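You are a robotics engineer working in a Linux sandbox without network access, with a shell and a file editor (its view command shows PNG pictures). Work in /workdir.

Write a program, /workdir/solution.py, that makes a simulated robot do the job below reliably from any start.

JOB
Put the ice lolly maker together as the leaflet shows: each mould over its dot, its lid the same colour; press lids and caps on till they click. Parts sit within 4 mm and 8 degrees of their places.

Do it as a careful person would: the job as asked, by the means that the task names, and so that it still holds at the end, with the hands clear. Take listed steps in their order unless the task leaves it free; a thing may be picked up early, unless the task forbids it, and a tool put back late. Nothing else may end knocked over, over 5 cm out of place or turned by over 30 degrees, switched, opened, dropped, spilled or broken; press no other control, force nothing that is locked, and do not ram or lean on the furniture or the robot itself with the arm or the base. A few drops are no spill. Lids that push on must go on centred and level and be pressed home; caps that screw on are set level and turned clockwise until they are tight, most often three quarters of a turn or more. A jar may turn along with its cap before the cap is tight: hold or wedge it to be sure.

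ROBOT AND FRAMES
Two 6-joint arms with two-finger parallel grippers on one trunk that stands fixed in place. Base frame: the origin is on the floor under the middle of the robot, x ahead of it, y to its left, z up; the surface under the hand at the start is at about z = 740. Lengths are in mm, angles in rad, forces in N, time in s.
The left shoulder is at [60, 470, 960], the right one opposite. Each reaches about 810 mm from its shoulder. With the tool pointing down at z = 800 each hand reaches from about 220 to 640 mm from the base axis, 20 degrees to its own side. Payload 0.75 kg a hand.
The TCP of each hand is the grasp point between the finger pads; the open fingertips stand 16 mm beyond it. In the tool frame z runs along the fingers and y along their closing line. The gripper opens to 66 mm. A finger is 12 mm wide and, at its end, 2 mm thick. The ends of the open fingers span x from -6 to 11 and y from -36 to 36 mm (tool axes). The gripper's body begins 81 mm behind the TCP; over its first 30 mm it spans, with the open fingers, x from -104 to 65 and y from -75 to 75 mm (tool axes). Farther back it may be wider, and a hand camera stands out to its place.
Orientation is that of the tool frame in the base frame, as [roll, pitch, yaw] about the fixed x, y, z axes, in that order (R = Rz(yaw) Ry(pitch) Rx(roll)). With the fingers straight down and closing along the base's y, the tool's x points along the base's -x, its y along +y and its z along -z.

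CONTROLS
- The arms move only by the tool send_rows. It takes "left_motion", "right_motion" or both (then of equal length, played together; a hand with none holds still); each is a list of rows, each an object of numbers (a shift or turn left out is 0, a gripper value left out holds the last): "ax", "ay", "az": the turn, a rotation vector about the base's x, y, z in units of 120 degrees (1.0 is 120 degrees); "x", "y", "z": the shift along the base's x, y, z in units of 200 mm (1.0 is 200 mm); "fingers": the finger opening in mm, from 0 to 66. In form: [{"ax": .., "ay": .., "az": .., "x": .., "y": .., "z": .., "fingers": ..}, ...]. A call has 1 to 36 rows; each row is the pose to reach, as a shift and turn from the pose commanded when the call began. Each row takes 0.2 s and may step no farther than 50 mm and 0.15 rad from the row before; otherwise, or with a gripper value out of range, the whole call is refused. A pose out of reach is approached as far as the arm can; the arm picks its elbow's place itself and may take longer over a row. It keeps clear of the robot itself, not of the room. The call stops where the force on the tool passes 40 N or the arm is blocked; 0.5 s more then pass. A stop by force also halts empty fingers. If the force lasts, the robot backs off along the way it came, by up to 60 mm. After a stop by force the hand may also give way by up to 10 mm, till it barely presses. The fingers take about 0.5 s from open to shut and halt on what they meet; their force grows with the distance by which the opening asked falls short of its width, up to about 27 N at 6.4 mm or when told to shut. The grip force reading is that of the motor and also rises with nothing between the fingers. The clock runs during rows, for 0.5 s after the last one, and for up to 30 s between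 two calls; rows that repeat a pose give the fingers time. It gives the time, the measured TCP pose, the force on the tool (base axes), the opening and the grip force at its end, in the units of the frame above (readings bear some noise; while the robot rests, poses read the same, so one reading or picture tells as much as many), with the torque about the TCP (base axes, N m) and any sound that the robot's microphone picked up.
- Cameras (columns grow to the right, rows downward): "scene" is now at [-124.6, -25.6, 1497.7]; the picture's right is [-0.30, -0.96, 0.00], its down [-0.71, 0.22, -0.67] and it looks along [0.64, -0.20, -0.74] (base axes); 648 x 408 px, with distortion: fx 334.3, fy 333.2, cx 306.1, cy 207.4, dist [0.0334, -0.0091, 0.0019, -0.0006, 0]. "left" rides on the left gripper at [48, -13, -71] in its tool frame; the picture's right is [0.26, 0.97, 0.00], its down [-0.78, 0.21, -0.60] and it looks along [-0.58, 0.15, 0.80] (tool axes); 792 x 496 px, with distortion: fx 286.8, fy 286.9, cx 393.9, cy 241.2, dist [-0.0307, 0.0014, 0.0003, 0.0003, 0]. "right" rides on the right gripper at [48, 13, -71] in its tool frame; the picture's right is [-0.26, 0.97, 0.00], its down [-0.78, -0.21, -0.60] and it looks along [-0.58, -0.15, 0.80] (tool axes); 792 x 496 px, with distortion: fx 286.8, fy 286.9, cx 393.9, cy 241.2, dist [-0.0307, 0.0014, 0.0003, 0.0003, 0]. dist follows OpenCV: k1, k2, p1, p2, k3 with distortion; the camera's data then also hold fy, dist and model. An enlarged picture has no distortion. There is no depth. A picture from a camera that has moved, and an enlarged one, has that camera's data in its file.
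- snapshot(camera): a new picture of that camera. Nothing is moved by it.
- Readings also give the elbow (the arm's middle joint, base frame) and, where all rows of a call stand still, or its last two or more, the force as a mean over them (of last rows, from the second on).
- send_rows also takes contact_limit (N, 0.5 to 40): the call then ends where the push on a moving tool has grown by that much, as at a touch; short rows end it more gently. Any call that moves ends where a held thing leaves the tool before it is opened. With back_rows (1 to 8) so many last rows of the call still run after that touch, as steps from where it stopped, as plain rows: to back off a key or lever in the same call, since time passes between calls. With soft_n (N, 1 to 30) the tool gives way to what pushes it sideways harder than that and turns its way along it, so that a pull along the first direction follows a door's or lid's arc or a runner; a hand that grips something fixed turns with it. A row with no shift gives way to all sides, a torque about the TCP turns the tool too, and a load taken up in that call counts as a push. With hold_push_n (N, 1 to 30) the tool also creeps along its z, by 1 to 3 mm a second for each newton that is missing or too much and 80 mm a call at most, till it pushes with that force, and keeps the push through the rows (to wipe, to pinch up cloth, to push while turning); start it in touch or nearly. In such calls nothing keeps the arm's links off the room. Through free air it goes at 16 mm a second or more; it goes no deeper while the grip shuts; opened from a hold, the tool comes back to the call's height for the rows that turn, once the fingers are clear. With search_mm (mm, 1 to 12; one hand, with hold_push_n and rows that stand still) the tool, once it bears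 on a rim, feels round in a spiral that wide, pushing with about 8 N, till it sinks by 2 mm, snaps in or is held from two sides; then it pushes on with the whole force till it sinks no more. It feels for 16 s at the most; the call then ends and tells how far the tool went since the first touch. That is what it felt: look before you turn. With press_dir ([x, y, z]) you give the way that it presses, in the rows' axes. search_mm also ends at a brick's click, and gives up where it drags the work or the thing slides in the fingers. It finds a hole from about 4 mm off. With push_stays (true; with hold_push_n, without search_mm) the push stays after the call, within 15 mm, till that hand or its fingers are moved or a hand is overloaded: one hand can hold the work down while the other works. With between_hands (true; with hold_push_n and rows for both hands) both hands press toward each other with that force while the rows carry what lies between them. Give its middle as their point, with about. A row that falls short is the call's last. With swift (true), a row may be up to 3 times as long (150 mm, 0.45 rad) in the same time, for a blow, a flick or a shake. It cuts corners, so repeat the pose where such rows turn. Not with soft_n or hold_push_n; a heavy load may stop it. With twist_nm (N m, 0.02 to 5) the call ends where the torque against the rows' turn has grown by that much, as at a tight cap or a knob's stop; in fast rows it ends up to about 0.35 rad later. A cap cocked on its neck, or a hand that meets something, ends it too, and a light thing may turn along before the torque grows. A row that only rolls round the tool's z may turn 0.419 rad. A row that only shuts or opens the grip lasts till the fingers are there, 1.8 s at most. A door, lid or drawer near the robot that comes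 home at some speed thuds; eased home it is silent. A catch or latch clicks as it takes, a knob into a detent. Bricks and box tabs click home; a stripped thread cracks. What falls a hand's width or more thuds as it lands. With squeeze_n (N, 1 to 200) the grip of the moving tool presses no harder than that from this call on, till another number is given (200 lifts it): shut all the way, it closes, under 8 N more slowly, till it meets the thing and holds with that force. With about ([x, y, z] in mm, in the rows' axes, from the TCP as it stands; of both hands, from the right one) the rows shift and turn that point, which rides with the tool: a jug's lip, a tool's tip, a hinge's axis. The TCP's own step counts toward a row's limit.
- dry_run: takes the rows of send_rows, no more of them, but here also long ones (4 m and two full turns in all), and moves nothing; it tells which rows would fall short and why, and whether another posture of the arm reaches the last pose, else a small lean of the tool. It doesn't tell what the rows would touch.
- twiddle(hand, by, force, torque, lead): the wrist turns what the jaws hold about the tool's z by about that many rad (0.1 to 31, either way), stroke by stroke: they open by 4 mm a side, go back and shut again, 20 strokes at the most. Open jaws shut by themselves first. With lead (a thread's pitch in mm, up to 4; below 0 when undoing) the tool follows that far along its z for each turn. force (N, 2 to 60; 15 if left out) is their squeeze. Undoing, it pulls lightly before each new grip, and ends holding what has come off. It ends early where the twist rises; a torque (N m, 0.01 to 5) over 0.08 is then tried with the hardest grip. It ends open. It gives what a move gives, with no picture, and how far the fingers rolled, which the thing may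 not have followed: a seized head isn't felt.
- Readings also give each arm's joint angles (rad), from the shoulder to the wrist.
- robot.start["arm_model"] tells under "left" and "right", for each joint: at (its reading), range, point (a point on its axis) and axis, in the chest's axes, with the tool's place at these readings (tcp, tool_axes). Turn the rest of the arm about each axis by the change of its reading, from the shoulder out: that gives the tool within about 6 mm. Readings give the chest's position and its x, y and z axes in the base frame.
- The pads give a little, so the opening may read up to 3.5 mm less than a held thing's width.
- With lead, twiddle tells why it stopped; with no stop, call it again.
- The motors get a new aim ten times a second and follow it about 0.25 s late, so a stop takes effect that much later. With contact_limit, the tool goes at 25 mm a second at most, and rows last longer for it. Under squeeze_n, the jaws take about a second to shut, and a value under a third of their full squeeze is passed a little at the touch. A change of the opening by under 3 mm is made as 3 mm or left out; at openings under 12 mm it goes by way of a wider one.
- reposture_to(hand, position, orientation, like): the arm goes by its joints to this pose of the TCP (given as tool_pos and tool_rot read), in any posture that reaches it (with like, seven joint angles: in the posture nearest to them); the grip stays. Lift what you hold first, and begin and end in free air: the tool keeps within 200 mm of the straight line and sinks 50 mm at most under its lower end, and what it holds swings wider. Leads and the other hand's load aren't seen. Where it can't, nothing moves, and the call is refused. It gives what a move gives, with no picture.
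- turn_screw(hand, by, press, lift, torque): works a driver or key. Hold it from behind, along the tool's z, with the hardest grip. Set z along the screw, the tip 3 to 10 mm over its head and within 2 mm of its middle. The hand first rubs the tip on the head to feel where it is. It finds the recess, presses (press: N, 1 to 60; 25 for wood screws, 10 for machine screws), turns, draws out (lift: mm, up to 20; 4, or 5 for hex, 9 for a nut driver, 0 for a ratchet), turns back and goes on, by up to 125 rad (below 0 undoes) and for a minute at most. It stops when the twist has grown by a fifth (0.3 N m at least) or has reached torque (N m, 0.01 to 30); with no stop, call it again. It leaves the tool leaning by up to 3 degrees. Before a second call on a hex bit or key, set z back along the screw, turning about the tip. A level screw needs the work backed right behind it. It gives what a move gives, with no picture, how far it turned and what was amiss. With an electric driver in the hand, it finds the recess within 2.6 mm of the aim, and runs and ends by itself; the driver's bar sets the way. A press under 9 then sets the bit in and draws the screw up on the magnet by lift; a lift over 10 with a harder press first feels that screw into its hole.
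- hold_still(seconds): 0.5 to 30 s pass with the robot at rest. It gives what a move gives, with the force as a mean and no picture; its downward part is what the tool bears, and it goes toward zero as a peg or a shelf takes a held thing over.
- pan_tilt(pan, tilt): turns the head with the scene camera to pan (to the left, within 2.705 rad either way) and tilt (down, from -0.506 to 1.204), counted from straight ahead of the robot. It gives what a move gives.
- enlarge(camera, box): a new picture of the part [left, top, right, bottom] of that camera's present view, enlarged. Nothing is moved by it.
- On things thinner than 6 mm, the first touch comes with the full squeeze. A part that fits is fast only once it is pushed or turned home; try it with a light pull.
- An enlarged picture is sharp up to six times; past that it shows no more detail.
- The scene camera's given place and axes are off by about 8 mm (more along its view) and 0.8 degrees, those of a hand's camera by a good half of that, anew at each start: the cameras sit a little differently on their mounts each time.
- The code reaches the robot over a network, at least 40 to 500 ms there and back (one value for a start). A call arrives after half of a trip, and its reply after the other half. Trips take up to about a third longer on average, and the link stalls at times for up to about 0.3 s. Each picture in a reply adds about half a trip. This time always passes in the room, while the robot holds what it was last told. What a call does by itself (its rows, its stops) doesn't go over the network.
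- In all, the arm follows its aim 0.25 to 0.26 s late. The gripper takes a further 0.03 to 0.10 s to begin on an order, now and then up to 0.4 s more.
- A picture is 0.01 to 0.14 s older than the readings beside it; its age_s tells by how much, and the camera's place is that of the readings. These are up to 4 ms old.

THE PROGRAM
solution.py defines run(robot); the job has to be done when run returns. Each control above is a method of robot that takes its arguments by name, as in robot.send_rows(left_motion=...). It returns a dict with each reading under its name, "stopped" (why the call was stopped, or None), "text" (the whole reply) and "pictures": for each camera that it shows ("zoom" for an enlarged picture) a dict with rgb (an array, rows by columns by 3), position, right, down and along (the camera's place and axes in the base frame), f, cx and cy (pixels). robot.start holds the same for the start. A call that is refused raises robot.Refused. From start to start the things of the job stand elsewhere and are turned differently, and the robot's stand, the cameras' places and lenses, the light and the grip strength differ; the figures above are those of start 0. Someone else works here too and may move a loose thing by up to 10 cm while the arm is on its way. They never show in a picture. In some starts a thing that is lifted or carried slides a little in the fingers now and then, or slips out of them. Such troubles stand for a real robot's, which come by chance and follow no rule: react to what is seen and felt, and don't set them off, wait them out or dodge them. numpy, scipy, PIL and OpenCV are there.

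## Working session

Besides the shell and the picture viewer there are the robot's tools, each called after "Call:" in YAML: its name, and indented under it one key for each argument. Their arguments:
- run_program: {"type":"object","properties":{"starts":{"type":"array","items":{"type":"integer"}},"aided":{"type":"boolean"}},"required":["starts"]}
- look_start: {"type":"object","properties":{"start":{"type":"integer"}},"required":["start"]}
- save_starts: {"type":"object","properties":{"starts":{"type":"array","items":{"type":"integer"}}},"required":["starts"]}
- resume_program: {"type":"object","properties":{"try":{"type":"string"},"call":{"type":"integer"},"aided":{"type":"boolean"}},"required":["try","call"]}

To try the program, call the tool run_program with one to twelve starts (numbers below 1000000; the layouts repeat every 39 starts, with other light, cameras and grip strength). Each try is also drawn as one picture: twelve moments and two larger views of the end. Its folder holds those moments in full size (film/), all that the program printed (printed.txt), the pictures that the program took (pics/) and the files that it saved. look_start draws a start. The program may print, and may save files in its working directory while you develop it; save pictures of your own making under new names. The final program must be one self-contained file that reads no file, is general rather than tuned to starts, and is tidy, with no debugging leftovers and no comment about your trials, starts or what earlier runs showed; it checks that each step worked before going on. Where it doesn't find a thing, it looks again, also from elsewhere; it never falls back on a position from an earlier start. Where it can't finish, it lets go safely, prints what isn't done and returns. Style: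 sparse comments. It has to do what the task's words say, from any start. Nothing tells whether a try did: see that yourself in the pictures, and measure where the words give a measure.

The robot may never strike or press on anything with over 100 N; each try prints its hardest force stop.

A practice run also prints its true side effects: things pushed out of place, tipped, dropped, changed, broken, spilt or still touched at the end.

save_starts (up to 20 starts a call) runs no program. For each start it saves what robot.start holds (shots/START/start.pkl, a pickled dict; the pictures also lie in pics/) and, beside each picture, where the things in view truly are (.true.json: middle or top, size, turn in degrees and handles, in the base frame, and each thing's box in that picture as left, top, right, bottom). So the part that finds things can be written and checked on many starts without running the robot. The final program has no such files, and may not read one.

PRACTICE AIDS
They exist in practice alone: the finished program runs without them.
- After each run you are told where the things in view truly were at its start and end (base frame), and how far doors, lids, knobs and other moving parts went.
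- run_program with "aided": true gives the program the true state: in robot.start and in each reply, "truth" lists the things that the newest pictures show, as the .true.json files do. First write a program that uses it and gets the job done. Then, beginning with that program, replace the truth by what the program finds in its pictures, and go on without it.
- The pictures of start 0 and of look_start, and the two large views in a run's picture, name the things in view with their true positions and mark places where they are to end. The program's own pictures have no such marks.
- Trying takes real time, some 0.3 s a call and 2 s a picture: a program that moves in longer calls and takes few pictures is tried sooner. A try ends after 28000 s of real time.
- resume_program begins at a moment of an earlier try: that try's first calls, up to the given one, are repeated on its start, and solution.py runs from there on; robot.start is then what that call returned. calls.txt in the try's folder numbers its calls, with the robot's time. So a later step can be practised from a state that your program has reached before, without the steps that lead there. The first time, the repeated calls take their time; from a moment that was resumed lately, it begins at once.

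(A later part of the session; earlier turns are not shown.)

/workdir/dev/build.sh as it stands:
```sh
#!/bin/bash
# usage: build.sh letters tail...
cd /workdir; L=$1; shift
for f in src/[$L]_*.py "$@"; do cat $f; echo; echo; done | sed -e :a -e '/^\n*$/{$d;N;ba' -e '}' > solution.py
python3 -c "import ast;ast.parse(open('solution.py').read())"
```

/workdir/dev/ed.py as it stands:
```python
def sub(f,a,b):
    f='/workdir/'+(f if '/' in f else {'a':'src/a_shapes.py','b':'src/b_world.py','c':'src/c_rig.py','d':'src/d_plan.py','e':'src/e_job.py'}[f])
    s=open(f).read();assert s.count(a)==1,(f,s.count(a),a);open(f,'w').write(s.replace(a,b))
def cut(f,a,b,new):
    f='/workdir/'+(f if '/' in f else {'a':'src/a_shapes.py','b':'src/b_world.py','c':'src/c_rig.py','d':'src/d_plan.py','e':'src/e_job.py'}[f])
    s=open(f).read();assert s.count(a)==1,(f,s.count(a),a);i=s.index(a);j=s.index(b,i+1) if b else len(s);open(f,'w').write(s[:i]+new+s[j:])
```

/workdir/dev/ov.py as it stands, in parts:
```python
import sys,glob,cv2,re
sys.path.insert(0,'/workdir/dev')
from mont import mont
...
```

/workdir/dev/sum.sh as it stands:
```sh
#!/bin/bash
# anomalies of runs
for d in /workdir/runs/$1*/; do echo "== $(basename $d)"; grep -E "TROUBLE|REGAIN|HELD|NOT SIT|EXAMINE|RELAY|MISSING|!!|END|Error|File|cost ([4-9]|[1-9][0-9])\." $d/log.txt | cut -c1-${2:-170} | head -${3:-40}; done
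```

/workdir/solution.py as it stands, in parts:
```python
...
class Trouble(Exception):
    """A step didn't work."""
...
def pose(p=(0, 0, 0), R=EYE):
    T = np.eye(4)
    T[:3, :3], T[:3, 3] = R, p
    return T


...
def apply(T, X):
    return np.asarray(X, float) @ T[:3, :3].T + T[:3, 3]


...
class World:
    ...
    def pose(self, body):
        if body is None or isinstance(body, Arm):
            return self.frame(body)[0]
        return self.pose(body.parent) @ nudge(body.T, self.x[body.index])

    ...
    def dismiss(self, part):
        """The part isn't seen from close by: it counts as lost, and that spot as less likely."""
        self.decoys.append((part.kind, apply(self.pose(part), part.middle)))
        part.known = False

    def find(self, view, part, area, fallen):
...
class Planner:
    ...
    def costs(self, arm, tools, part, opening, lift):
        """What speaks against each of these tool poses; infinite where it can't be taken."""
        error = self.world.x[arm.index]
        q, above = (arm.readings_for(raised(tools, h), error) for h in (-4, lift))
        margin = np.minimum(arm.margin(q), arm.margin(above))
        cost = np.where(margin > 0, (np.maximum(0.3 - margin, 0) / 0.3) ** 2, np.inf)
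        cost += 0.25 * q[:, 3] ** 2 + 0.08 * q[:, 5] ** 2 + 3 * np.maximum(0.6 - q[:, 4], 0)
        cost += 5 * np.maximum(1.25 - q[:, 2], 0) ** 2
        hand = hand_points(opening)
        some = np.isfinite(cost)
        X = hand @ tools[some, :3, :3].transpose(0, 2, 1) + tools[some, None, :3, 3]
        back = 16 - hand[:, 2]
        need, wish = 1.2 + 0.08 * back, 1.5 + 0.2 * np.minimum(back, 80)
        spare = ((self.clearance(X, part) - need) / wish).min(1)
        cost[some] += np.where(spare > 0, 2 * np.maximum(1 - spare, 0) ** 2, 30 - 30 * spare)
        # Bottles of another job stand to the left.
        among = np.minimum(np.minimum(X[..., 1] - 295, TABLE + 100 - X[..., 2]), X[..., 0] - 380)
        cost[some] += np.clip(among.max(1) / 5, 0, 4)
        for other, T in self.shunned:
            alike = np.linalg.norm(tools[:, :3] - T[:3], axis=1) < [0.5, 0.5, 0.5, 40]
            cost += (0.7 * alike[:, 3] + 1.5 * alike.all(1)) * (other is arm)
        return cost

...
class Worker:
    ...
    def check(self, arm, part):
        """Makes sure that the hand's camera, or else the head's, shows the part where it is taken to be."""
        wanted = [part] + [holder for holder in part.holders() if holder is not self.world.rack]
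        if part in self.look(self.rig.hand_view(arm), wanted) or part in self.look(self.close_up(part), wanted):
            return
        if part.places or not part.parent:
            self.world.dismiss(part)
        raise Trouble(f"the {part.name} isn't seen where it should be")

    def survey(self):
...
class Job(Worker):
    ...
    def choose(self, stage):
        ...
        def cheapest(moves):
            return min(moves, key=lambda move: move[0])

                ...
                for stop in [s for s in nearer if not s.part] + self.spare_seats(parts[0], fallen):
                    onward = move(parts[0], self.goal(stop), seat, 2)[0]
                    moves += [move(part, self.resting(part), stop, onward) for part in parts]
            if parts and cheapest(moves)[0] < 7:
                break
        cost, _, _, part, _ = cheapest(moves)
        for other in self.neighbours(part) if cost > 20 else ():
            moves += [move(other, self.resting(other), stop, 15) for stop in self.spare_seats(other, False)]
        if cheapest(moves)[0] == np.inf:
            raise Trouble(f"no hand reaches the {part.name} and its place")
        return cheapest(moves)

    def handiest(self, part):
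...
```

```bash
cd /workdir; dev/sum.sh 025 140 60 | grep -v "HELD.*True" | cut -c1-140; grep -B3 -A12 "TROUBLE no hand" runs/025_start88/log.txt | cut -c1-200; grep "search" runs/025_start88/log.txt | head -4 | cut -c1-500
```

```text
== 025_start84
  [61] HELD post False (0.68,) [0.97 0.2 ] d0.0 0.0deg lean 1.1
[94] plate at [637. -67.] -> base [0. 0.] L0 right cost 4.8 az2 tilt30 -49.0 cpu 2.2 real 205
[206] blue mould at [479. 204.] -> RELAY [360.  25.] L0 left cost 2.3 az-30 tilt3 0.0 cpu 1.3 real 361
  [513] HELD stick False (0.73,) [0.75] d0.0 0.0deg lean 1.4
[633] END real 1041 cpu 82
== 025_start86
  [17] REGAIN base 0.43 True 5.4mm 0.4deg
  [321] HELD red mould False (0.73,) [0.87] d0.0 0.0deg lean 1.4
[402] TROUBLE the green lid isn't seen where it should be
[411] EXAMINE green lid[342, 54, 750]
  [568] HELD stick False (0.73,) [0.72] d0.0 0.0deg lean 0.7
  [602] HELD stick False (0.73,) [0.7] d0.0 0.0deg lean 0.6
[626] END real 1020 cpu 81
== 025_start88
  [10] search red mould[520, 308, 784] yellow mould[283, 21, 784] green mould[613, 244, 784] blue mould[443, 230, 784] base[404, 36, 746] pl
  [10] search cap MISSING
  [23] search cap MISSING
  [25] search cap MISSING
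[27] post at [ 508. -224.] -> base [115.   0.] L0 right cost 4.0 az81 tilt9 0.0 cpu 0.9 real 111
[194] TROUBLE no hand reaches the cap and its place
  [201] find cap MISSING [0.29 0.43 0.18 0.29 0.29 0.5  0.4  0.52 0.32 0.38 0.41 0.3  0.21 0.27 0.2 ] cpu 4
  [201] search cap MISSING
  [201] find cap MISSING [0.29 0.43 0.18 0.29 0.29 0.5  0.4  0.52 0.32 0.38 0.41 0.3  0.21 0.27 0.2 ] cpu 3
  [201] search cap MISSING
  [203] find cap MISSING [0.39] cpu 1
  [203] search cap MISSING
  [205] find cap MISSING [ nan  nan  nan  nan 0.25 0.48 0.5   nan  nan 0.38 0.26 0.28  nan  nan 0.29] cpu 1
  [205] search cap MISSING
  [207] find cap MISSING [ nan 0.38  nan 0.21  nan  nan 0.46  nan  nan 0.46 0.28 0.25 0.25 0.56  nan] cpu 1
  [207] search cap MISSING
[211] EXAMINE cap[264, -42, 748]
[211] cap at [264. -42.] -> plate [-115.    0.] L0 right cost 5.0 az110 tilt42 0.0 cpu 1.9 real 388
  [569] HELD stick False (0.73,) [0.65] d0.0 0.0deg lean 2.6
  [674] HELD stick False (0.73,) [0.79] d0.0 0.0deg lean 1.3
[696] END real 1143 cpu 97
== 025_start89
[106] cap at [533. 116.] -> RELAY [310. -75.] L0 left cost 2.5 az-40 tilt15 -0.0 cpu 2.0 real 216
  [283] HELD green mould False (0.73,) [0.63] d0.0 0.0deg lean 2.1
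  [284] HELD green mould False (0.68,) [0.64 0.38] d0.0 0.0deg lean 2.1
  [284] NOT SITTING [ 2.  -3.1 -2.4] 2.0
  [304] HELD green mould False (0.73,) [0.62] d0.0 0.0deg lean 0.3
  [305] HELD green mould False (0.68,) [0.66 0.26] d0.0 0.0deg lean 0.3
  [327] HELD green mould False (0.73,) [0.67] d0.0 0.0deg lean 0.6
  [360] HELD yellow mould False (0.73,) [0.66] d0.0 0.0deg lean 0.8
  [391] HELD red mould False (0.73,) [0.76] d0.0 0.0deg lean 0.6
  [569] HELD stick False (0.73,) [0.68] d0.0 0.0deg lean 0.6
  [605] HELD stick False (0.73,) [0.74] d0.0 0.0deg lean 0.2
  [636] HELD stick False (0.73,) [0.75] d0.0 0.0deg lean 0.8
  [667] HELD stick False (0.73,) [0.72] d0.0 0.0deg lean 0.4
[690] END real 1152 cpu 92
== 025_start90
[115] TROUBLE the post doesn't go into its place
[175] plate at [622.  17.] -> base [0. 0.] L0 right cost 7.1 az-1 tilt36 -112.0 cpu 2.3 real 306
  [316] NOT SITTING [-5.7  3.4  1.3] 1.6
  [374] HELD green mould False (0.73,) [0.73] d0.0 0.0deg lean 1.1
  [589] HELD stick False (0.73,) [0.76] d0.0 0.0deg lean 1.2
  [607] HELD stick False (0.68,) [0.75] d0.0 0.0deg lean 1.1
  [684] HELD stick False (0.73,) [0.7] d0.0 0.0deg lean 0.5
[707] END real 1107 cpu 88
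== 025_start94
  [63] HELD post False (0.73,) [0.81] d0.0 0.0deg lean 1.7
[83] plate at [651. -60.] -> base [0. 0.] L0 right cost 6.1 az1 tilt21 -112.0 cpu 2.0 real 186
[158] cap at [ 729. -263.] -> plate [115.   0.] L0 right cost 4.6 az-0 tilt36 -0.0 cpu 1.1 real 284
  [172] HELD cap False (0.73,) [0.7] d0.0 0.0deg lean 1.2
[187] blue mould at [380. 196.] -> RELAY [380.  75.] L0 left cost 2.9 az-40 tilt0 0.0 cpu 1.3 real 324
  [298] HELD yellow mould False (0.73,) [0.82] d0.0 0.0deg lean 1.3
[426] TROUBLE the green lid isn't seen where it should be
[435] EXAMINE green lid[413, 70, 750]
  [524] HELD stick False (0.73,) [0.76] d0.0 0.0deg lean 2.3
  [557] HELD stick False (0.73,) [0.75] d0.0 0.0deg lean 0.5
  [593] HELD stick False (0.73,) [0.72] d0.0 0.0deg lean 0.3
  [625] HELD stick False (0.73,) [0.81] d0.0 0.0deg lean 0.5
[648] END real 1025 cpu 87
== 025_start95
  [10] search red mould[546, 260, 784] yellow mould[473, 155, 784] green mould[432, 236, 784] blue mould[324, 139, 784] base[430, -56, 746] 
  [10] search cap MISSING
  [23] search cap MISSING
  [25] search cap MISSING
  [27] search cap MISSING
  [516] HELD stick False (0.73,) [0.73] d0.0 0.0deg lean 0.7
  [545] HELD stick False (0.73,) [0.8] d0.0 0.0deg lean 0.6
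  [575] HELD stick False (0.73,) [0.75] d0.0 0.0deg lean 0.4
  [610] HELD stick False (0.73,) [0.63] d0.0 0.0deg lean 0.2
  [611] HELD stick False (0.68,) [0.63 0.8 ] d0.0 0.0deg lean 0.3
[637] END real 1023 cpu 86
== 025_start96
  [10] search red mould[381, 235, 784] yellow mould[333, 93, 784] green mould[318, -35, 784] blue mould[434, 129, 784] base[460, -87, 746] p
  [10] search cap MISSING
  [23] search cap MISSING
  [25] search cap MISSING
  [27] search cap MISSING
[84] plate at [621. -42.] -> base [0. 0.] L0 right cost 4.4 az8 tilt27 -111.0 cpu 2.3 real 191
[184] red mould at [376. 235.] -> RELAY [325. 200.] L0 left cost 6.6 az-40 tilt0 0.0 cpu 1.3 real 318
[207] red mould at [324. 200.] -> plate [-72.   0.] L0 right cost 4.7 az60 tilt42 -0.0 cpu 1.4 real 345
  [331] HELD blue mould False (0.73,) [0.76] d0.0 0.0deg lean 0.6
  [332] HELD blue mould False (0.68,) [0.82 0.5 ] d0.0 0.0deg lean 0.6
  [498] HELD stick False (0.73,) [0.68] d0.0 0.0deg lean 0.3
  [602] HELD stick False (0.73,) [0.64] d0.0 0.0deg lean 0.6
[627] END real 953 cpu 87
  [185] settle 2 [ 0.5  0.2 -2.2] 0.2deg
  [191] sink p0:2.0(-1,1)F4 p0:1.3(-1,0)F5 p4:0.6(-1,2)F12 p8:0.5(-1,1)F14 p12:-0.1(-1,1)F19 p16:-0.5(-2,1)F22*
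  [194] look right cap=0.91/d0.4 plate=0.97/d0.1 base=1.00/d0.4 | 
[194] TROUBLE no hand reaches the cap and its place
  [201] find cap MISSING [0.29 0.43 0.18 0.29 0.29 0.5  0.4  0.52 0.32 0.38 0.41 0.3  0.21 0.27 0.2 ] cpu 4
  [201] search cap MISSING
  [201] find cap MISSING [0.29 0.43 0.18 0.29 0.29 0.5  0.4  0.52 0.32 0.38 0.41 0.3  0.21 0.27 0.2 ] cpu 3
  [201] search cap MISSING
  [201] look head stick=0.88/d0.2 stick=0.90/d0.2 stick=0.71/d0.3 stick=0.78/d0.3 | 
  [203] look right  | 
  [203] find cap MISSING [0.39] cpu 1
  [203] search cap MISSING
  [205] look right  | 
  [205] find cap MISSING [ nan  nan  nan  nan 0.25 0.48 0.5   nan  nan 0.38 0.26 0.28  nan  nan 0.29] cpu 1
  [205] search cap MISSING
  [207] look right  | 
  [10] search red mould[520, 308, 784] yellow mould[283, 21, 784] green mould[613, 244, 784] blue mould[443, 230, 784] base[404, 36, 746] plate[551, -40, 757] rack[483, -270, 753] red lid[326, -219, 750] yellow lid[279, -122, 750] green lid[564, -310, 750] blue lid[593, -380, 750] cap[330, 281, 748] cap MISSING
  [10] search cap MISSING
  [23] search cap MISSING
  [25] search cap MISSING
```

```bash
cd /workdir; n=$(grep -n "TROUBLE the post doesn" runs/025_start90/log.txt | cut -d: -f1); head -$((n+22)) runs/025_start90/log.txt | grep -E "sink|settle|\] post at|HELD|held|TROUB|sits|SIT|release" | cut -c1-190
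```

```text
[21] post at [ 523. -210.] -> base [-115.    0.] L0 right cost 3.7 az-47 tilt39 0.0 cpu 0.4 real 106
  [25] settle 0 [-0.  -2.   2.2] 0.4deg
  [27] settle 2 [ 0.3  0.1 -1. ] 0.7deg
  [33] HELD post True (0.68,) [1.] d0.7 4.8deg lean 6.6
  [36] look held post True (0.68,) [0.91] d0.2 0.7deg lean 1.1
  [40] settle 4 [-0.1 -0.2 -2.8] 0.2deg
  [46] sink p0:17.0(1,2)F2 p4:8.8(-2,-0)F4 p0:7.3(-1,1)F6 p4:5.8(0,2)F9 p8:5.3(0,2)F14 p12:4.3(1,2)F16
  [50] HELD post True (0.68,) [0.89] d2.7 3.0deg lean 2.3
  [53] look held post True (0.68,) [0.91] d0.3 0.5deg lean 0.5
  [55] settle 2 [-0.8 -0.1 -1.2] 0.6deg
  [59] sink p0:17.7(-1,2)F4 p0:15.8(-0,0)F4 p0:15.4(-0,0)F4 p4:14.7(-0,1)F10
  [64] look held post True (0.68,) [0.96] d0.4 0.6deg lean 0.7
  [67] settle 3 [0.1 0.4 2.1] 0.3deg
  [71] sink p0:18.1(-0,0)F4 p0:16.4(0,1)F7 p0:16.5(0,2)F8 p4:16.7(1,2)F12
  [76] look held post True (0.68,) [0.9] d1.8 1.5deg lean 2.0
  [79] settle 3 [ 0.4 -0.1  2.5] 0.4deg
  [88] sink p0:20.0(1,-0)F3 p0:15.6(0,-1)F4 p0:11.8(-0,-0)F4 p0:10.1(1,0)F4 p0:8.2(1,0)F6 p0:7.8(1,1)F6 p4:7.5(1,1)F9 p8:7.3(2,1)F12 p12:6.8(2,1)F15
  [92] look held post True (0.68,) [0.95] d1.8 1.8deg lean 0.3
  [95] look held post True (0.68,) [0.95] d0.0 0.1deg lean 0.3
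  [99] settle 4 [-0.2 -1.2 -0.1] 0.3deg
  [102] sink p0:16.1(0,-1)F5 p0:16.3(2,0)F8 p4:16.1(1,0)F13
  [107] look held post True (0.68,) [0.91] d1.9 1.7deg lean 1.7
  [109] settle 2 [ 0.2 -0.9  1.3] 0.3deg
  [113] sink p0:17.9(0,1)F4 p0:15.4(-1,2)F6 p0:15.3(-1,2)F7 p4:15.6(-0,2)F10
[115] TROUBLE the post doesn't go into its place
  [125] HELD post True (0.68,) [0.78 0.97] d3.9 4.9deg lean 3.6
  [128] look held post True (0.68,) [0.83 1.  ] d1.2 0.6deg lean 0.6
  [131] settle 3 [-0.  -0.7 -2.5] 0.3deg
  [137] sink p0:16.3(1,1)F5 p0:16.1(0,1)F6 p4:4.1(-3,-4)F3 p0:0.9(-0,-1)F5 p0:1.1(-1,-1)F4 p4:0.9(-0,-0)F9
  [140] look held post True (0.68,) [0.85 0.91] d1.2 1.0deg lean 1.7
  [140] look sits [0.  0.2 0.8] 1.7
  [140] release az81 tilt48 opening 16.5 span 16.3
[143] post at [ 573. -208.] -> base [115.   0.] L0 right cost 1.1 az-36 tilt18 -0.0 cpu 0.1 real 258
  [147] settle 0 [-0.8 -0.6  5.9] 0.6deg
  [152] settle 5 [ 0.8  0.7 -4.3] 0.7deg
```

```bash
cd /workdir/dev; cat > /tmp/e1.py <<'EOF'
import sys;sys.path.insert(0,'/workdir/dev')
from ed import *
sub('e','''        if cheapest(moves)[0] == np.inf:
            raise Trouble(f"no hand reaches the {part.name} and its place")
''','''        if cheapest(moves)[0] == np.inf:
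            self.world.dismiss(part)
            raise Trouble(f"no hand reaches the {part.name} and its place")
''')
sub('e','''        if part.places or not part.parent:
            self.world.dismiss(part)
        raise Trouble(f"the {part.name} isn't seen where it should be")
''','''        self.world.dismiss(part)
        raise Trouble(f"the {part.name} isn't seen where it should be")
''')
sub('b','''        """The part isn't seen from close by: it counts as lost, and that spot as less likely."""
        self.decoys.append((part.kind, apply(self.pose(part), part.middle)))
        part.known = False
''','''        """The part counts as lost and its spot as less likely, unless it still stands untouched in the rack."""
        if part.places or part.parent is not self.rack:
            self.decoys.append((part.kind, apply(self.pose(part), part.middle)))
            part.known = False
''')
sub('d','''        # Bottles of another job stand to the left.
''','''        # The far left of the table belongs to another job: better to stay high there.
''')
EOF
python3 /tmp/e1.py; cd ..; dev/build.sh abcde; wc solution.py; awk 'length>120' solution.py; grep -n "#" solution.py | cut -c1-150; grep -n "open(\|import\|print" solution.py
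```

```text
 1772 11360 88730 solution.py
25:# The plate is taken by a web: between two holes, or between the last hole and the end.
27:# How a part may lie after a fall: its lean in degrees and the height of its foot over the table.
36:# ---------------------------------------------------------------- geometry
86:# ---------------------------------------------------------------- shapes
269:    # Sections from the tip back: z, x from, x to, y from, y to (beyond the opening).
272:    # Straight edges near a tip: from, to, outward normal.
324:# ---------------------------------------------------------------- pictures
485:# ---------------------------------------------------------------- arms
493:    # A joint rests until its aim is this far off; smaller steps than STILL aren't made.
496:    # The share of its slack that a resting joint keeps, and how far one reading is believed.
501:    # Errors: joint zeros, sag under load, pose of the foot, and what is left over at the tool.
568:# ---------------------------------------------------------------- the filter
707:            # Each outline may also be shifted and fattened a little in the picture.
859:# ---------------------------------------------------------------- the robot
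1049:# ---------------------------------------------------------------- choosing grips
1051:# Width between the fingers; how far they open; the height in the part that the fingertips reach down to
1052:# and how far they may miss it; the hand's least and greatest lean; how deep the part goes into its seat;
1053:# how hard it may be pushed at the rim, on the way in and at the end.
1136:        # The far left of the table belongs to another job: better to stay high there.
1163:# ---------------------------------------------------------------- looking and moving
1369:# ---------------------------------------------------------------- the job
1380:        # A part that is let go within this height of home stays in the seat.
6:import contextlib
7:import itertools
8:from collections import namedtuple
10:import cv2
11:import numpy as np
12:from scipy.linalg import block_diag
13:from scipy.spatial import ConvexHull
14:from scipy.spatial.transform import Rotation
1736:                print(f"Trouble: {trouble}.")
1772:    print("Not done: " + ", ".join(undone) if undone else "The lolly maker is put together.")
```

Call:
run_program:
  starts: [20,21,22,23,24,25,26,27,28,29]

```text
start 20: the program ran to its end; ended at 944 s after 636 calls; force stops 0; side effects: none; picture: runs/026_start20/film.png
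truly, at the start (base frame, mm): lolly stand base middle [468.0, -22.0, 754.0], turned -87.0 degrees; mould plate middle [585.0, -10.0, 757.0], turned -97.0 degrees; stand post middle [570.0, -194.0, 793.0], turned -91.0 degrees; stand post middle [620.0, -195.0, 793.0], turned -91.0 degrees; red lolly mould middle [651.0, 255.0, 784.0], turned -87.0 degrees; lolly stick middle [569.0, -239.0, 795.0], turned -91.0 degrees; yellow lolly mould middle [396.0, 238.0, 784.0], turned -104.0 degrees; lolly stick middle [569.0, -284.0, 795.0], turned -91.0 degrees; green lolly mould middle [503.0, 217.0, 784.0], turned 82.0 degrees; lolly stick middle [619.0, -240.0, 795.0], turned -91.0 degrees; blue lolly mould middle [371.0, 134.0, 784.0], turned -81.0 degrees; lolly stick middle [619.0, -285.0, 795.0], turned -91.0 degrees; post cap middle [387.0, 47.0, 748.0], turned -88.0 degrees; post cap middle [506.0, -301.0, 748.0], turned 141.0 degrees; red mould lid middle [398.0, -251.0, 750.0], turned -172.0 degrees; yellow mould lid middle [303.0, -173.0, 750.0], turned -87.0 degrees
truly, at the end (base frame, mm): lolly stand base middle [467.0, -22.0, 754.0], turned -87.0 degrees; mould plate middle [468.0, -22.0, 827.0], turned -87.0 degrees; stand post middle [462.0, 93.0, 796.0], turned -21.0 degrees; stand post middle [473.0, -137.0, 796.0], turned -78.0 degrees; red lolly mould middle [464.0, 50.0, 805.0], turned -114.0 degrees; lolly stick middle [472.0, -93.0, 849.0], turned -70.0 degrees; yellow lolly mould middle [467.0, 2.0, 805.0], turned -65.0 degrees; lolly stick middle [469.0, -47.0, 849.0], turned -71.0 degrees; green lolly mould middle [469.0, -47.0, 805.0], turned 102.0 degrees; lolly stick middle [465.0, 50.0, 849.0], turned -40.0 degrees; blue lolly mould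 middle [472.0, -93.0, 805.0], turned -70.0 degrees; lolly stick middle [467.0, 2.0, 849.0], turned -61.0 degrees; post cap middle [462.0, 93.0, 840.0], turned -159.0 degrees; post cap middle [473.0, -137.0, 840.0], turned 171.0 degrees; red mould lid middle [464.0, 50.0, 850.0], turned -70.0 degrees; yellow mould lid middle [467.0, 2.0, 850.0], turned -157.0 degrees
The lolly maker is put together.

start 21: the program ran to its end; ended at 1003 s after 684 calls; force stops 0; side effects: none; picture: runs/026_start21/film.png
truly, at the start (base frame, mm): lolly stand base middle [450.0, -60.0, 754.0], turned -87.0 degrees; mould plate middle [595.0, -44.0, 757.0], turned -96.0 degrees; stand post middle [519.0, -246.0, 793.0], turned -90.0 degrees; stand post middle [569.0, -246.0, 793.0], turned -90.0 degrees; red lolly mould middle [357.0, 160.0, 784.0], turned 13.0 degrees; lolly stick middle [519.0, -291.0, 795.0], turned -90.0 degrees; yellow lolly mould middle [320.0, 11.0, 784.0], turned -66.0 degrees; lolly stick middle [519.0, -336.0, 795.0], turned -90.0 degrees; green lolly mould middle [320.0, -71.0, 784.0], turned 134.0 degrees; lolly stick middle [569.0, -291.0, 795.0], turned -90.0 degrees; blue lolly mould middle [511.0, 137.0, 784.0], turned 136.0 degrees; lolly stick middle [569.0, -336.0, 795.0], turned -90.0 degrees; post cap middle [608.0, 155.0, 748.0], turned -23.0 degrees; post cap middle [306.0, -335.0, 748.0], turned 125.0 degrees; red mould lid middle [369.0, -269.0, 750.0], turned 97.0 degrees; yellow mould lid middle [430.0, -373.0, 750.0], turned -49.0 degrees
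truly, at the end (base frame, mm): lolly stand base middle [450.0, -60.0, 754.0], turned -87.0 degrees; mould plate middle [451.0, -60.0, 827.0], turned -87.0 degrees; stand post middle [444.0, 55.0, 796.0], turned -7.0 degrees; stand post middle [456.0, -175.0, 796.0], turned -129.0 degrees; red lolly mould middle [447.0, 12.0, 805.0], turned 43.0 degrees; lolly stick middle [454.0, -133.0, 849.0], turned -60.0 degrees; yellow lolly mould middle [450.0, -37.0, 805.0], turned -74.0 degrees; lolly stick middle [450.0, -37.0, 849.0], turned -60.0 degrees; green lolly mould middle [452.0, -85.0, 805.0], turned 123.0 degrees; lolly stick middle [447.0, 13.0, 849.0], turned -40.0 degrees; blue lolly mould middle [454.0, -133.0, 805.0], turned 117.0 degrees; lolly stick middle [452.0, -85.0, 849.0], turned -60.0 degrees; post cap middle [456.0, -175.0, 840.0], turned -23.0 degrees; post cap middle [444.0, 55.0, 840.0], turned 41.0 degrees; red mould lid middle [447.0, 12.0, 850.0], turned 47.0 degrees; yellow mould lid middle [450.0, -37.0, 850.0], turned -79.0 degrees
The lolly maker is put together.

start 22: the program ran to its end; ended at 908 s after 643 calls; force stops 0; side effects: none; picture: runs/026_start22/film.png
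truly, at the start (base frame, mm): lolly stand base middle [474.0, -56.0, 754.0], turned -84.0 degrees; mould plate middle [606.0, -122.0, 757.0], turned -89.0 degrees; stand post middle [459.0, -280.0, 793.0], turned -83.0 degrees; stand post middle [509.0, -275.0, 793.0], turned -83.0 degrees; red lolly mould middle [527.0, 203.0, 784.0], turned 179.0 degrees; lolly stick middle [464.0, -325.0, 795.0], turned -83.0 degrees; yellow lolly mould middle [374.0, -248.0, 784.0], turned -22.0 degrees; lolly stick middle [469.0, -370.0, 795.0], turned -83.0 degrees; green lolly mould middle [581.0, 134.0, 784.0], turned 137.0 degrees; lolly stick middle [514.0, -319.0, 795.0], turned -83.0 degrees; blue lolly mould middle [312.0, 81.0, 784.0], turned 36.0 degrees; lolly stick middle [519.0, -364.0, 795.0], turned -83.0 degrees; post cap middle [416.0, 236.0, 748.0], turned -168.0 degrees; post cap middle [383.0, 157.0, 748.0], turned 22.0 degrees; red mould lid middle [606.0, -467.0, 750.0], turned 93.0 degrees; yellow mould lid middle [610.0, -349.0, 750.0], turned -175.0 degrees
truly, at the end (base frame, mm): lolly stand base middle [474.0, -57.0, 754.0], turned -84.0 degrees; mould plate middle [475.0, -56.0, 827.0], turned -84.0 degrees; stand post middle [486.0, -171.0, 796.0], turned -7.0 degrees; stand post middle [461.0, 58.0, 796.0], turned 40.0 degrees; red lolly mould middle [466.0, 16.0, 805.0], turned 157.0 degrees; lolly stick middle [476.0, -79.0, 849.0], turned -30.0 degrees; yellow lolly mould middle [472.0, -32.0, 805.0], turned 47.0 degrees; lolly stick middle [483.0, -127.0, 849.0], turned -19.0 degrees; green lolly mould middle [476.0, -79.0, 805.0], turned 77.0 degrees; lolly stick middle [467.0, 16.0, 849.0], turned -10.0 degrees; blue lolly mould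 middle [483.0, -127.0, 805.0], turned 27.0 degrees; lolly stick middle [472.0, -33.0, 849.0], turned -30.0 degrees; post cap middle [462.0, 58.0, 840.0], turned 112.0 degrees; post cap middle [487.0, -171.0, 840.0], turned 12.0 degrees; red mould lid middle [467.0, 16.0, 850.0], turned 172.0 degrees; yellow mould lid middle [472.0, -32.0, 850.0], turned 175.0 degrees
Trouble: the green lid isn't seen where it should be.
The lolly maker is put together.

start 23: the program ran to its end; ended at 1059 s after 638 calls; force stops 0; side effects: none; picture: runs/026_start23/film.png
truly, at the start (base frame, mm): lolly stand base middle [519.0, -81.0, 754.0], turned -85.0 degrees; mould plate middle [631.0, -140.0, 757.0], turned -93.0 degrees; stand post middle [583.0, -313.0, 793.0], turned -92.0 degrees; stand post middle [633.0, -314.0, 793.0], turned -92.0 degrees; red lolly mould middle [633.0, 136.0, 784.0], turned 25.0 degrees; lolly stick middle [581.0, -358.0, 795.0], turned -92.0 degrees; yellow lolly mould middle [358.0, 168.0, 784.0], turned -34.0 degrees; lolly stick middle [580.0, -403.0, 795.0], turned -92.0 degrees; green lolly mould middle [565.0, 234.0, 784.0], turned -92.0 degrees; lolly stick middle [631.0, -359.0, 795.0], turned -92.0 degrees; blue lolly mould middle [407.0, 1.0, 784.0], turned -46.0 degrees; lolly stick middle [630.0, -404.0, 795.0], turned -92.0 degrees; post cap middle [532.0, 93.0, 748.0], turned 70.0 degrees; post cap middle [346.0, -205.0, 748.0], turned 50.0 degrees; red mould lid middle [489.0, -330.0, 750.0], turned -44.0 degrees; yellow mould lid middle [397.0, -335.0, 750.0], turned -16.0 degrees
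truly, at the end (base frame, mm): lolly stand base middle [519.0, -81.0, 754.0], turned -85.0 degrees; mould plate middle [519.0, -80.0, 827.0], turned -85.0 degrees; stand post middle [510.0, 34.0, 796.0], turned -20.0 degrees; stand post middle [528.0, -195.0, 796.0], turned -8.0 degrees; red lolly mould middle [512.0, -8.0, 805.0], turned -7.0 degrees; lolly stick middle [524.0, -153.0, 849.0], turned -71.0 degrees; yellow lolly mould middle [516.0, -57.0, 805.0], turned -131.0 degrees; lolly stick middle [520.0, -104.0, 849.0], turned -60.0 degrees; green lolly mould middle [520.0, -104.0, 805.0], turned -122.0 degrees; lolly stick middle [512.0, -8.0, 849.0], turned -30.0 degrees; blue lolly mould middle [524.0, -152.0, 805.0], turned -57.0 degrees; lolly stick middle [517.0, -57.0, 849.0], turned -58.0 degrees; post cap middle [510.0, 34.0, 840.0], turned 89.0 degrees; post cap middle [528.0, -195.0, 840.0], turned 31.0 degrees; red mould lid middle [512.0, -8.0, 850.0], turned 46.0 degrees; yellow mould lid middle [516.0, -57.0, 850.0], turned 86.0 degrees
The lolly maker is put together.

start 24: the program ran to its end; ended at 1052 s after 739 calls; force stops 0; side effects: none; picture: runs/026_start24/film.png
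truly, at the start (base frame, mm): lolly stand base middle [483.0, 37.0, 754.0], turned -86.0 degrees; mould plate middle [595.0, 33.0, 757.0], turned -90.0 degrees; stand post middle [598.0, -180.0, 793.0], turned -99.0 degrees; stand post middle [648.0, -188.0, 793.0], turned -99.0 degrees; red lolly mould middle [296.0, 5.0, 784.0], turned -11.0 degrees; lolly stick middle [591.0, -224.0, 795.0], turned -99.0 degrees; yellow lolly mould middle [366.0, 19.0, 784.0], turned 98.0 degrees; lolly stick middle [584.0, -269.0, 795.0], turned -99.0 degrees; green lolly mould middle [550.0, 282.0, 784.0], turned -162.0 degrees; lolly stick middle [640.0, -232.0, 795.0], turned -99.0 degrees; blue lolly mould middle [364.0, 107.0, 784.0], turned -38.0 degrees; lolly stick middle [633.0, -276.0, 795.0], turned -99.0 degrees; post cap middle [449.0, 268.0, 748.0], turned 94.0 degrees; post cap middle [373.0, -55.0, 748.0], turned 111.0 degrees; red mould lid middle [441.0, -153.0, 750.0], turned 59.0 degrees; yellow mould lid middle [430.0, -244.0, 750.0], turned -99.0 degrees
truly, at the end (base frame, mm): lolly stand base middle [480.0, 37.0, 754.0], turned -88.0 degrees; mould plate middle [481.0, 38.0, 827.0], turned -88.0 degrees; stand post middle [476.0, 152.0, 796.0], turned -113.0 degrees; stand post middle [485.0, -78.0, 796.0], turned -61.0 degrees; red lolly mould middle [478.0, 109.0, 805.0], turned 20.0 degrees; lolly stick middle [480.0, 63.0, 849.0], turned -40.0 degrees; yellow lolly mould middle [480.0, 62.0, 805.0], turned 107.0 degrees; lolly stick middle [483.0, -35.0, 849.0], turned -71.0 degrees; green lolly mould middle [482.0, 13.0, 805.0], turned 71.0 degrees; lolly stick middle [478.0, 109.0, 849.0], turned -52.0 degrees; blue lolly mould middle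 [483.0, -35.0, 805.0], turned -35.0 degrees; lolly stick middle [482.0, 13.0, 849.0], turned -50.0 degrees; post cap middle [476.0, 152.0, 840.0], turned -27.0 degrees; post cap middle [485.0, -78.0, 840.0], turned 92.0 degrees; red mould lid middle [478.0, 109.0, 850.0], turned 158.0 degrees; yellow mould lid middle [480.0, 62.0, 850.0], turned 10.0 degrees
Trouble: the red lid isn't seen where it should be.
The lolly maker is put together.

start 25: the program ran to its end; ended at 962 s after 689 calls; force stops 0; side effects: none; picture: runs/026_start25/film.png
truly, at the start (base frame, mm): lolly stand base middle [489.0, -64.0, 754.0], turned -91.0 degrees; mould plate middle [601.0, -45.0, 757.0], turned -95.0 degrees; stand post middle [559.0, -234.0, 793.0], turned -98.0 degrees; stand post middle [609.0, -241.0, 793.0], turned -98.0 degrees; red lolly mould middle [383.0, 160.0, 784.0], turned -74.0 degrees; lolly stick middle [553.0, -279.0, 795.0], turned -98.0 degrees; yellow lolly mould middle [338.0, 231.0, 784.0], turned -131.0 degrees; lolly stick middle [546.0, -323.0, 795.0], turned -98.0 degrees; green lolly mould middle [370.0, 76.0, 784.0], turned -160.0 degrees; lolly stick middle [602.0, -286.0, 795.0], turned -98.0 degrees; blue lolly mould middle [468.0, 137.0, 784.0], turned 155.0 degrees; lolly stick middle [595.0, -330.0, 795.0], turned -98.0 degrees; post cap middle [571.0, 163.0, 748.0], turned -148.0 degrees; post cap middle [528.0, 111.0, 748.0], turned -38.0 degrees; red mould lid middle [681.0, -363.0, 750.0], turned 7.0 degrees; yellow mould lid middle [350.0, -333.0, 750.0], turned -81.0 degrees
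truly, at the end (base frame, mm): lolly stand base middle [488.0, -63.0, 754.0], turned -91.0 degrees; mould plate middle [487.0, -63.0, 827.0], turned -91.0 degrees; stand post middle [490.0, 52.0, 796.0], turned -21.0 degrees; stand post middle [486.0, -178.0, 796.0], turned -140.0 degrees; red lolly mould middle [489.0, 10.0, 805.0], turned -32.0 degrees; lolly stick middle [485.0, -135.0, 849.0], turned -81.0 degrees; yellow lolly mould middle [488.0, -39.0, 805.0], turned -51.0 degrees; lolly stick middle [487.0, -88.0, 849.0], turned -70.0 degrees; green lolly mould middle [487.0, -87.0, 805.0], turned -157.0 degrees; lolly stick middle [489.0, 10.0, 849.0], turned -40.0 degrees; blue lolly mould middle [485.0, -135.0, 805.0], turned 111.0 degrees; lolly stick middle [487.0, -39.0, 849.0], turned -70.0 degrees; post cap middle [486.0, -178.0, 840.0], turned 161.0 degrees; post cap middle [490.0, 52.0, 840.0], turned 22.0 degrees; red mould lid middle [489.0, 10.0, 850.0], turned 22.0 degrees; yellow mould lid middle [487.0, -39.0, 850.0], turned 19.0 degrees
Trouble: the plate slipped out of the fingers.
The lolly maker is put together.

start 26: the program ran to its end; ended at 995 s after 642 calls; force stops 0; side effects: none; picture: runs/026_start26/film.png
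truly, at the start (base frame, mm): lolly stand base middle [411.0, -30.0, 754.0], turned -81.0 degrees; mould plate middle [542.0, -39.0, 757.0], turned -94.0 degrees; stand post middle [464.0, -240.0, 793.0], turned -81.0 degrees; stand post middle [514.0, -232.0, 793.0], turned -81.0 degrees; red lolly mould middle [453.0, 217.0, 784.0], turned 5.0 degrees; lolly stick middle [472.0, -285.0, 795.0], turned -81.0 degrees; yellow lolly mould middle [297.0, 209.0, 784.0], turned 115.0 degrees; lolly stick middle [479.0, -329.0, 795.0], turned -81.0 degrees; green lolly mould middle [569.0, 233.0, 784.0], turned 55.0 degrees; lolly stick middle [521.0, -277.0, 795.0], turned -81.0 degrees; blue lolly mould middle [385.0, 197.0, 784.0], turned -3.0 degrees; lolly stick middle [528.0, -321.0, 795.0], turned -81.0 degrees; post cap middle [579.0, 142.0, 748.0], turned 137.0 degrees; post cap middle [272.0, 145.0, 748.0], turned 13.0 degrees; red mould lid middle [359.0, -351.0, 750.0], turned 0.0 degrees; yellow mould lid middle [281.0, -142.0, 750.0], turned 173.0 degrees
truly, at the end (base frame, mm): lolly stand base middle [411.0, -30.0, 754.0], turned -81.0 degrees; mould plate middle [411.0, -29.0, 827.0], turned -81.0 degrees; stand post middle [392.0, 84.0, 796.0], turned 0.0 degrees; stand post middle [429.0, -143.0, 796.0], turned 10.0 degrees; red lolly mould middle [399.0, 43.0, 805.0], turned -13.0 degrees; lolly stick middle [413.0, -52.0, 849.0], turned -30.0 degrees; yellow lolly mould middle [407.0, -6.0, 805.0], turned 66.0 degrees; lolly stick middle [422.0, -100.0, 849.0], turned -20.0 degrees; green lolly mould middle [414.0, -52.0, 805.0], turned 3.0 degrees; lolly stick middle [399.0, 43.0, 849.0], turned -10.0 degrees; blue lolly mould middle [422.0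, -100.0, 805.0], turned -102.0 degrees; lolly stick middle [407.0, -6.0, 849.0], turned -50.0 degrees; post cap middle [392.0, 84.0, 840.0], turned 177.0 degrees; post cap middle [429.0, -143.0, 840.0], turned -31.0 degrees; red mould lid middle [399.0, 43.0, 850.0], turned -48.0 degrees; yellow mould lid middle [407.0, -6.0, 850.0], turned 94.0 degrees
Trouble: the cap isn't seen where it should be.
The lolly maker is put together.

start 27: the program ran to its end; ended at 998 s after 635 calls; force stops 0; side effects: none; picture: runs/026_start27/film.png
truly, at the start (base frame, mm): lolly stand base middle [531.0, -76.0, 754.0], turned -93.0 degrees; mould plate middle [640.0, -55.0, 757.0], turned -90.0 degrees; stand post middle [533.0, -259.0, 793.0], turned -87.0 degrees; stand post middle [583.0, -256.0, 793.0], turned -87.0 degrees; red lolly mould middle [526.0, 155.0, 784.0], turned -96.0 degrees; lolly stick middle [535.0, -304.0, 795.0], turned -87.0 degrees; yellow lolly mould middle [628.0, 126.0, 784.0], turned 14.0 degrees; lolly stick middle [538.0, -349.0, 795.0], turned -87.0 degrees; green lolly mould middle [418.0, 250.0, 784.0], turned 72.0 degrees; lolly stick middle [585.0, -301.0, 795.0], turned -87.0 degrees; blue lolly mould middle [373.0, 105.0, 784.0], turned -144.0 degrees; lolly stick middle [587.0, -346.0, 795.0], turned -87.0 degrees; post cap middle [424.0, -117.0, 748.0], turned 124.0 degrees; post cap middle [339.0, -163.0, 748.0], turned -3.0 degrees; red mould lid middle [672.0, -395.0, 750.0], turned 119.0 degrees; yellow mould lid middle [395.0, -348.0, 750.0], turned 149.0 degrees
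truly, at the end (base frame, mm): lolly stand base middle [529.0, -77.0, 754.0], turned -93.0 degrees; mould plate middle [530.0, -76.0, 827.0], turned -94.0 degrees; stand post middle [536.0, 38.0, 796.0], turned -2.0 degrees; stand post middle [523.0, -192.0, 796.0], turned -140.0 degrees; red lolly mould middle [534.0, -4.0, 805.0], turned -156.0 degrees; lolly stick middle [525.0, -149.0, 849.0], turned -70.0 degrees; yellow lolly mould middle [531.0, -51.0, 805.0], turned 23.0 degrees; lolly stick middle [528.0, -100.0, 849.0], turned -60.0 degrees; green lolly mould middle [528.0, -100.0, 805.0], turned 33.0 degrees; lolly stick middle [534.0, -4.0, 849.0], turned -20.0 degrees; blue lolly mould middle [525.0, -149.0, 805.0], turned -144.0 degrees; lolly stick middle [531.0, -51.0, 849.0], turned -30.0 degrees; post cap middle [536.0, 38.0, 840.0], turned 165.0 degrees; post cap middle [523.0, -192.0, 840.0], turned -24.0 degrees; red mould lid middle [534.0, -4.0, 850.0], turned 109.0 degrees; yellow mould lid middle [531.0, -51.0, 850.0], turned -101.0 degrees
Trouble: the cap isn't seen where it should be.
The lolly maker is put together.

start 28: the program ran to its end; ended at 881 s after 602 calls; force stops 0; side effects: none; picture: runs/026_start28/film.png
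truly, at the start (base frame, mm): lolly stand base middle [423.0, -25.0, 754.0], turned -88.0 degrees; mould plate middle [549.0, -57.0, 757.0], turned -92.0 degrees; stand post middle [439.0, -254.0, 793.0], turned -72.0 degrees; stand post middle [487.0, -239.0, 793.0], turned -72.0 degrees; red lolly mould middle [560.0, 288.0, 784.0], turned 18.0 degrees; lolly stick middle [454.0, -297.0, 795.0], turned -72.0 degrees; yellow lolly mould middle [466.0, 213.0, 784.0], turned 158.0 degrees; lolly stick middle [468.0, -340.0, 795.0], turned -72.0 degrees; green lolly mould middle [544.0, 171.0, 784.0], turned -116.0 degrees; lolly stick middle [501.0, -281.0, 795.0], turned -72.0 degrees; blue lolly mould middle [384.0, 277.0, 784.0], turned 92.0 degrees; lolly stick middle [515.0, -324.0, 795.0], turned -72.0 degrees; post cap middle [301.0, -168.0, 748.0], turned -27.0 degrees; post cap middle [285.0, 171.0, 748.0], turned -161.0 degrees; red mould lid middle [630.0, -321.0, 750.0], turned -49.0 degrees; yellow mould lid middle [562.0, -408.0, 750.0], turned 74.0 degrees
truly, at the end (base frame, mm): lolly stand base middle [423.0, -25.0, 754.0], turned -87.0 degrees; mould plate middle [423.0, -24.0, 827.0], turned -87.0 degrees; stand post middle [428.0, -139.0, 796.0], turned 1.0 degrees; stand post middle [417.0, 91.0, 796.0], turned 50.0 degrees; red lolly mould middle [420.0, 49.0, 805.0], turned 59.0 degrees; lolly stick middle [424.0, -47.0, 849.0], turned -71.0 degrees; yellow lolly mould middle [421.0, -1.0, 805.0], turned 138.0 degrees; lolly stick middle [426.0, -96.0, 849.0], turned -11.0 degrees; green lolly mould middle [424.0, -47.0, 805.0], turned -144.0 degrees; lolly stick middle [422.0, -1.0, 849.0], turned -41.0 degrees; blue lolly mould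 middle [426.0, -96.0, 805.0], turned -27.0 degrees; lolly stick middle [421.0, 49.0, 849.0], turned -62.0 degrees; post cap middle [429.0, -139.0, 840.0], turned -37.0 degrees; post cap middle [418.0, 91.0, 840.0], turned -161.0 degrees; red mould lid middle [420.0, 49.0, 850.0], turned -28.0 degrees; yellow mould lid middle [422.0, 0.0, 850.0], turned 74.0 degrees
The lolly maker is put together.

start 29: the program ran to its end; ended at 845 s after 597 calls; force stops 0; side effects: none; picture: runs/026_start29/film.png
truly, at the start (base frame, mm): lolly stand base middle [475.0, -111.0, 754.0], turned -92.0 degrees; mould plate middle [590.0, -105.0, 757.0], turned -89.0 degrees; stand post middle [483.0, -357.0, 793.0], turned -58.0 degrees; stand post middle [525.0, -331.0, 793.0], turned -58.0 degrees; red lolly mould middle [624.0, 171.0, 784.0], turned -178.0 degrees; lolly stick middle [507.0, -395.0, 795.0], turned -58.0 degrees; yellow lolly mould middle [338.0, -12.0, 784.0], turned -60.0 degrees; lolly stick middle [531.0, -433.0, 795.0], turned -58.0 degrees; green lolly mould middle [653.0, 98.0, 784.0], turned -76.0 degrees; lolly stick middle [549.0, -369.0, 795.0], turned -58.0 degrees; blue lolly mould middle [308.0, -121.0, 784.0], turned -64.0 degrees; lolly stick middle [573.0, -407.0, 795.0], turned -58.0 degrees; post cap middle [672.0, -148.0, 748.0], turned 15.0 degrees; post cap middle [492.0, 85.0, 748.0], turned 5.0 degrees; red mould lid middle [391.0, -333.0, 750.0], turned -51.0 degrees; yellow mould lid middle [315.0, -307.0, 750.0], turned 53.0 degrees
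truly, at the end (base frame, mm): lolly stand base middle [474.0, -112.0, 754.0], turned -92.0 degrees; mould plate middle [475.0, -111.0, 827.0], turned -92.0 degrees; stand post middle [478.0, 3.0, 796.0], turned 32.0 degrees; stand post middle [471.0, -227.0, 796.0], turned -1.0 degrees; red lolly mould middle [478.0, -39.0, 805.0], turned 144.0 degrees; lolly stick middle [472.0, -183.0, 849.0], turned -71.0 degrees; yellow lolly mould middle [475.0, -87.0, 805.0], turned -71.0 degrees; lolly stick middle [474.0, -134.0, 849.0], turned -50.0 degrees; green lolly mould middle [474.0, -134.0, 805.0], turned 150.0 degrees; lolly stick middle [475.0, -87.0, 849.0], turned -20.0 degrees; blue lolly mould middle [472.0, -183.0, 805.0], turned -86.0 degrees; lolly stick middle [479.0, -39.0, 849.0], turned -10.0 degrees; post cap middle [471.0, -227.0, 840.0], turned -34.0 degrees; post cap middle [478.0, 3.0, 840.0], turned -5.0 degrees; red mould lid middle [479.0, -39.0, 850.0], turned -110.0 degrees; yellow mould lid middle [475.0, -87.0, 850.0], turned -58.0 degrees
The lolly maker is put together.
```

```bash
cd /workdir; ls runs/026_start25 runs/026_start25/film; head -c 900 runs/026_start25/calls.txt; echo; for d in runs/026*; do echo $d snaps $(grep -c -i snap\\b $d/calls.txt) thuds $(grep -c -i thud $d/calls.txt) stops $(grep -c -i "stopped" $d/calls.txt); done; grep -n -i "left the tool" runs/026_start25/calls.txt | cut -c1-300
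python3 - <<'EOF'
import glob,cv2,numpy as np,os
ims=[]
for d in sorted(glob.glob('/workdir/runs/026_start*')):
    f=sorted(glob.glob(d+'/pics/*zoom*.png'),key=lambda f:int(os.path.basename(f).split('_')[0]))[-1]
    im=cv2.imread(f);im=cv2.resize(im,(500,315),interpolation=cv2.INTER_AREA);cv2.putText(im,d[-2:],(8,28),0,1,(0,255,255),2);ims.append(im)
ims+= [np.zeros_like(ims[0])]*(-len(ims)%3)
cv2.imwrite('/workdir/v/a.png',np.vstack([np.hstack(ims[i:i+3]) for i in range(0,len(ims),3)]))
EOF
```

```text
runs/026_start25:
calls.txt
film
film.png
pics
printed.txt
solution.py

runs/026_start25/film:
00_0s.png
01_46s.png
02_87s.png
03_114s.png
04_153s.png
05_230s.png
06_289s.png
07_408s.png
08_512s.png
09_633s.png
10_875s.png
11_962s.png
1 4.6 s send_rows
2 10.2 s send_rows
3 11.4 s pan_tilt
4 11.5 s snapshot
5 12.7 s enlarge
6 12.9 s enlarge
7 13.0 s enlarge
8 13.2 s enlarge
9 13.3 s enlarge
10 13.4 s enlarge
11 36.3 s send_rows
12 36.4 s snapshot
13 40.4 s send_rows
14 40.5 s snapshot
15 46.0 s send_rows
16 50.8 s send_rows
17 50.9 s snapshot
18 55.0 s send_rows
19 55.1 s snapshot
20 60.0 s send_rows
21 60.1 s enlarge
22 66.4 s send_rows
23 66.5 s snapshot
24 69.5 s send_rows
25 69.5 s snapshot
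26 71.3 s send_rows
27 72.3 s send_rows
28 73.3 s send_rows
29 73.4 s snapshot
30 75.4 s send_rows
31 77.0 s send_rows
32 82.2 s send_rows
33 82.3 s snapshot
34 84.6 s send_rows
35 84.7 s snapshot
36 85.0 s enlarge
37 86.4 s send_rows
38 87.3 s send_rows
39 88.3 s send_rows
40 89.3 s send_rows
41 90.3 s send_rows
42 91.3 s send_rows
43 92.3 s send_rows
44 92.4 s snapshot
45 92.8 s enlarge
46 94.5 s send_rows
47 96.3 s send_rows

runs/026_start20 snaps 0 thuds 0 stops 0
runs/026_start21 snaps 0 thuds 0 stops 0
runs/026_start22 snaps 0 thuds 0 stops 0
runs/026_start23 snaps 0 thuds 0 stops 0
runs/026_start24 snaps 0 thuds 0 stops 0
runs/026_start25 snaps 0 thuds 0 stops 0
runs/026_start26 snaps 0 thuds 0 stops 0
runs/026_start27 snaps 0 thuds 0 stops 0
runs/026_start28 snaps 0 thuds 0 stops 0
runs/026_start29 snaps 0 thuds 0 stops 0
```

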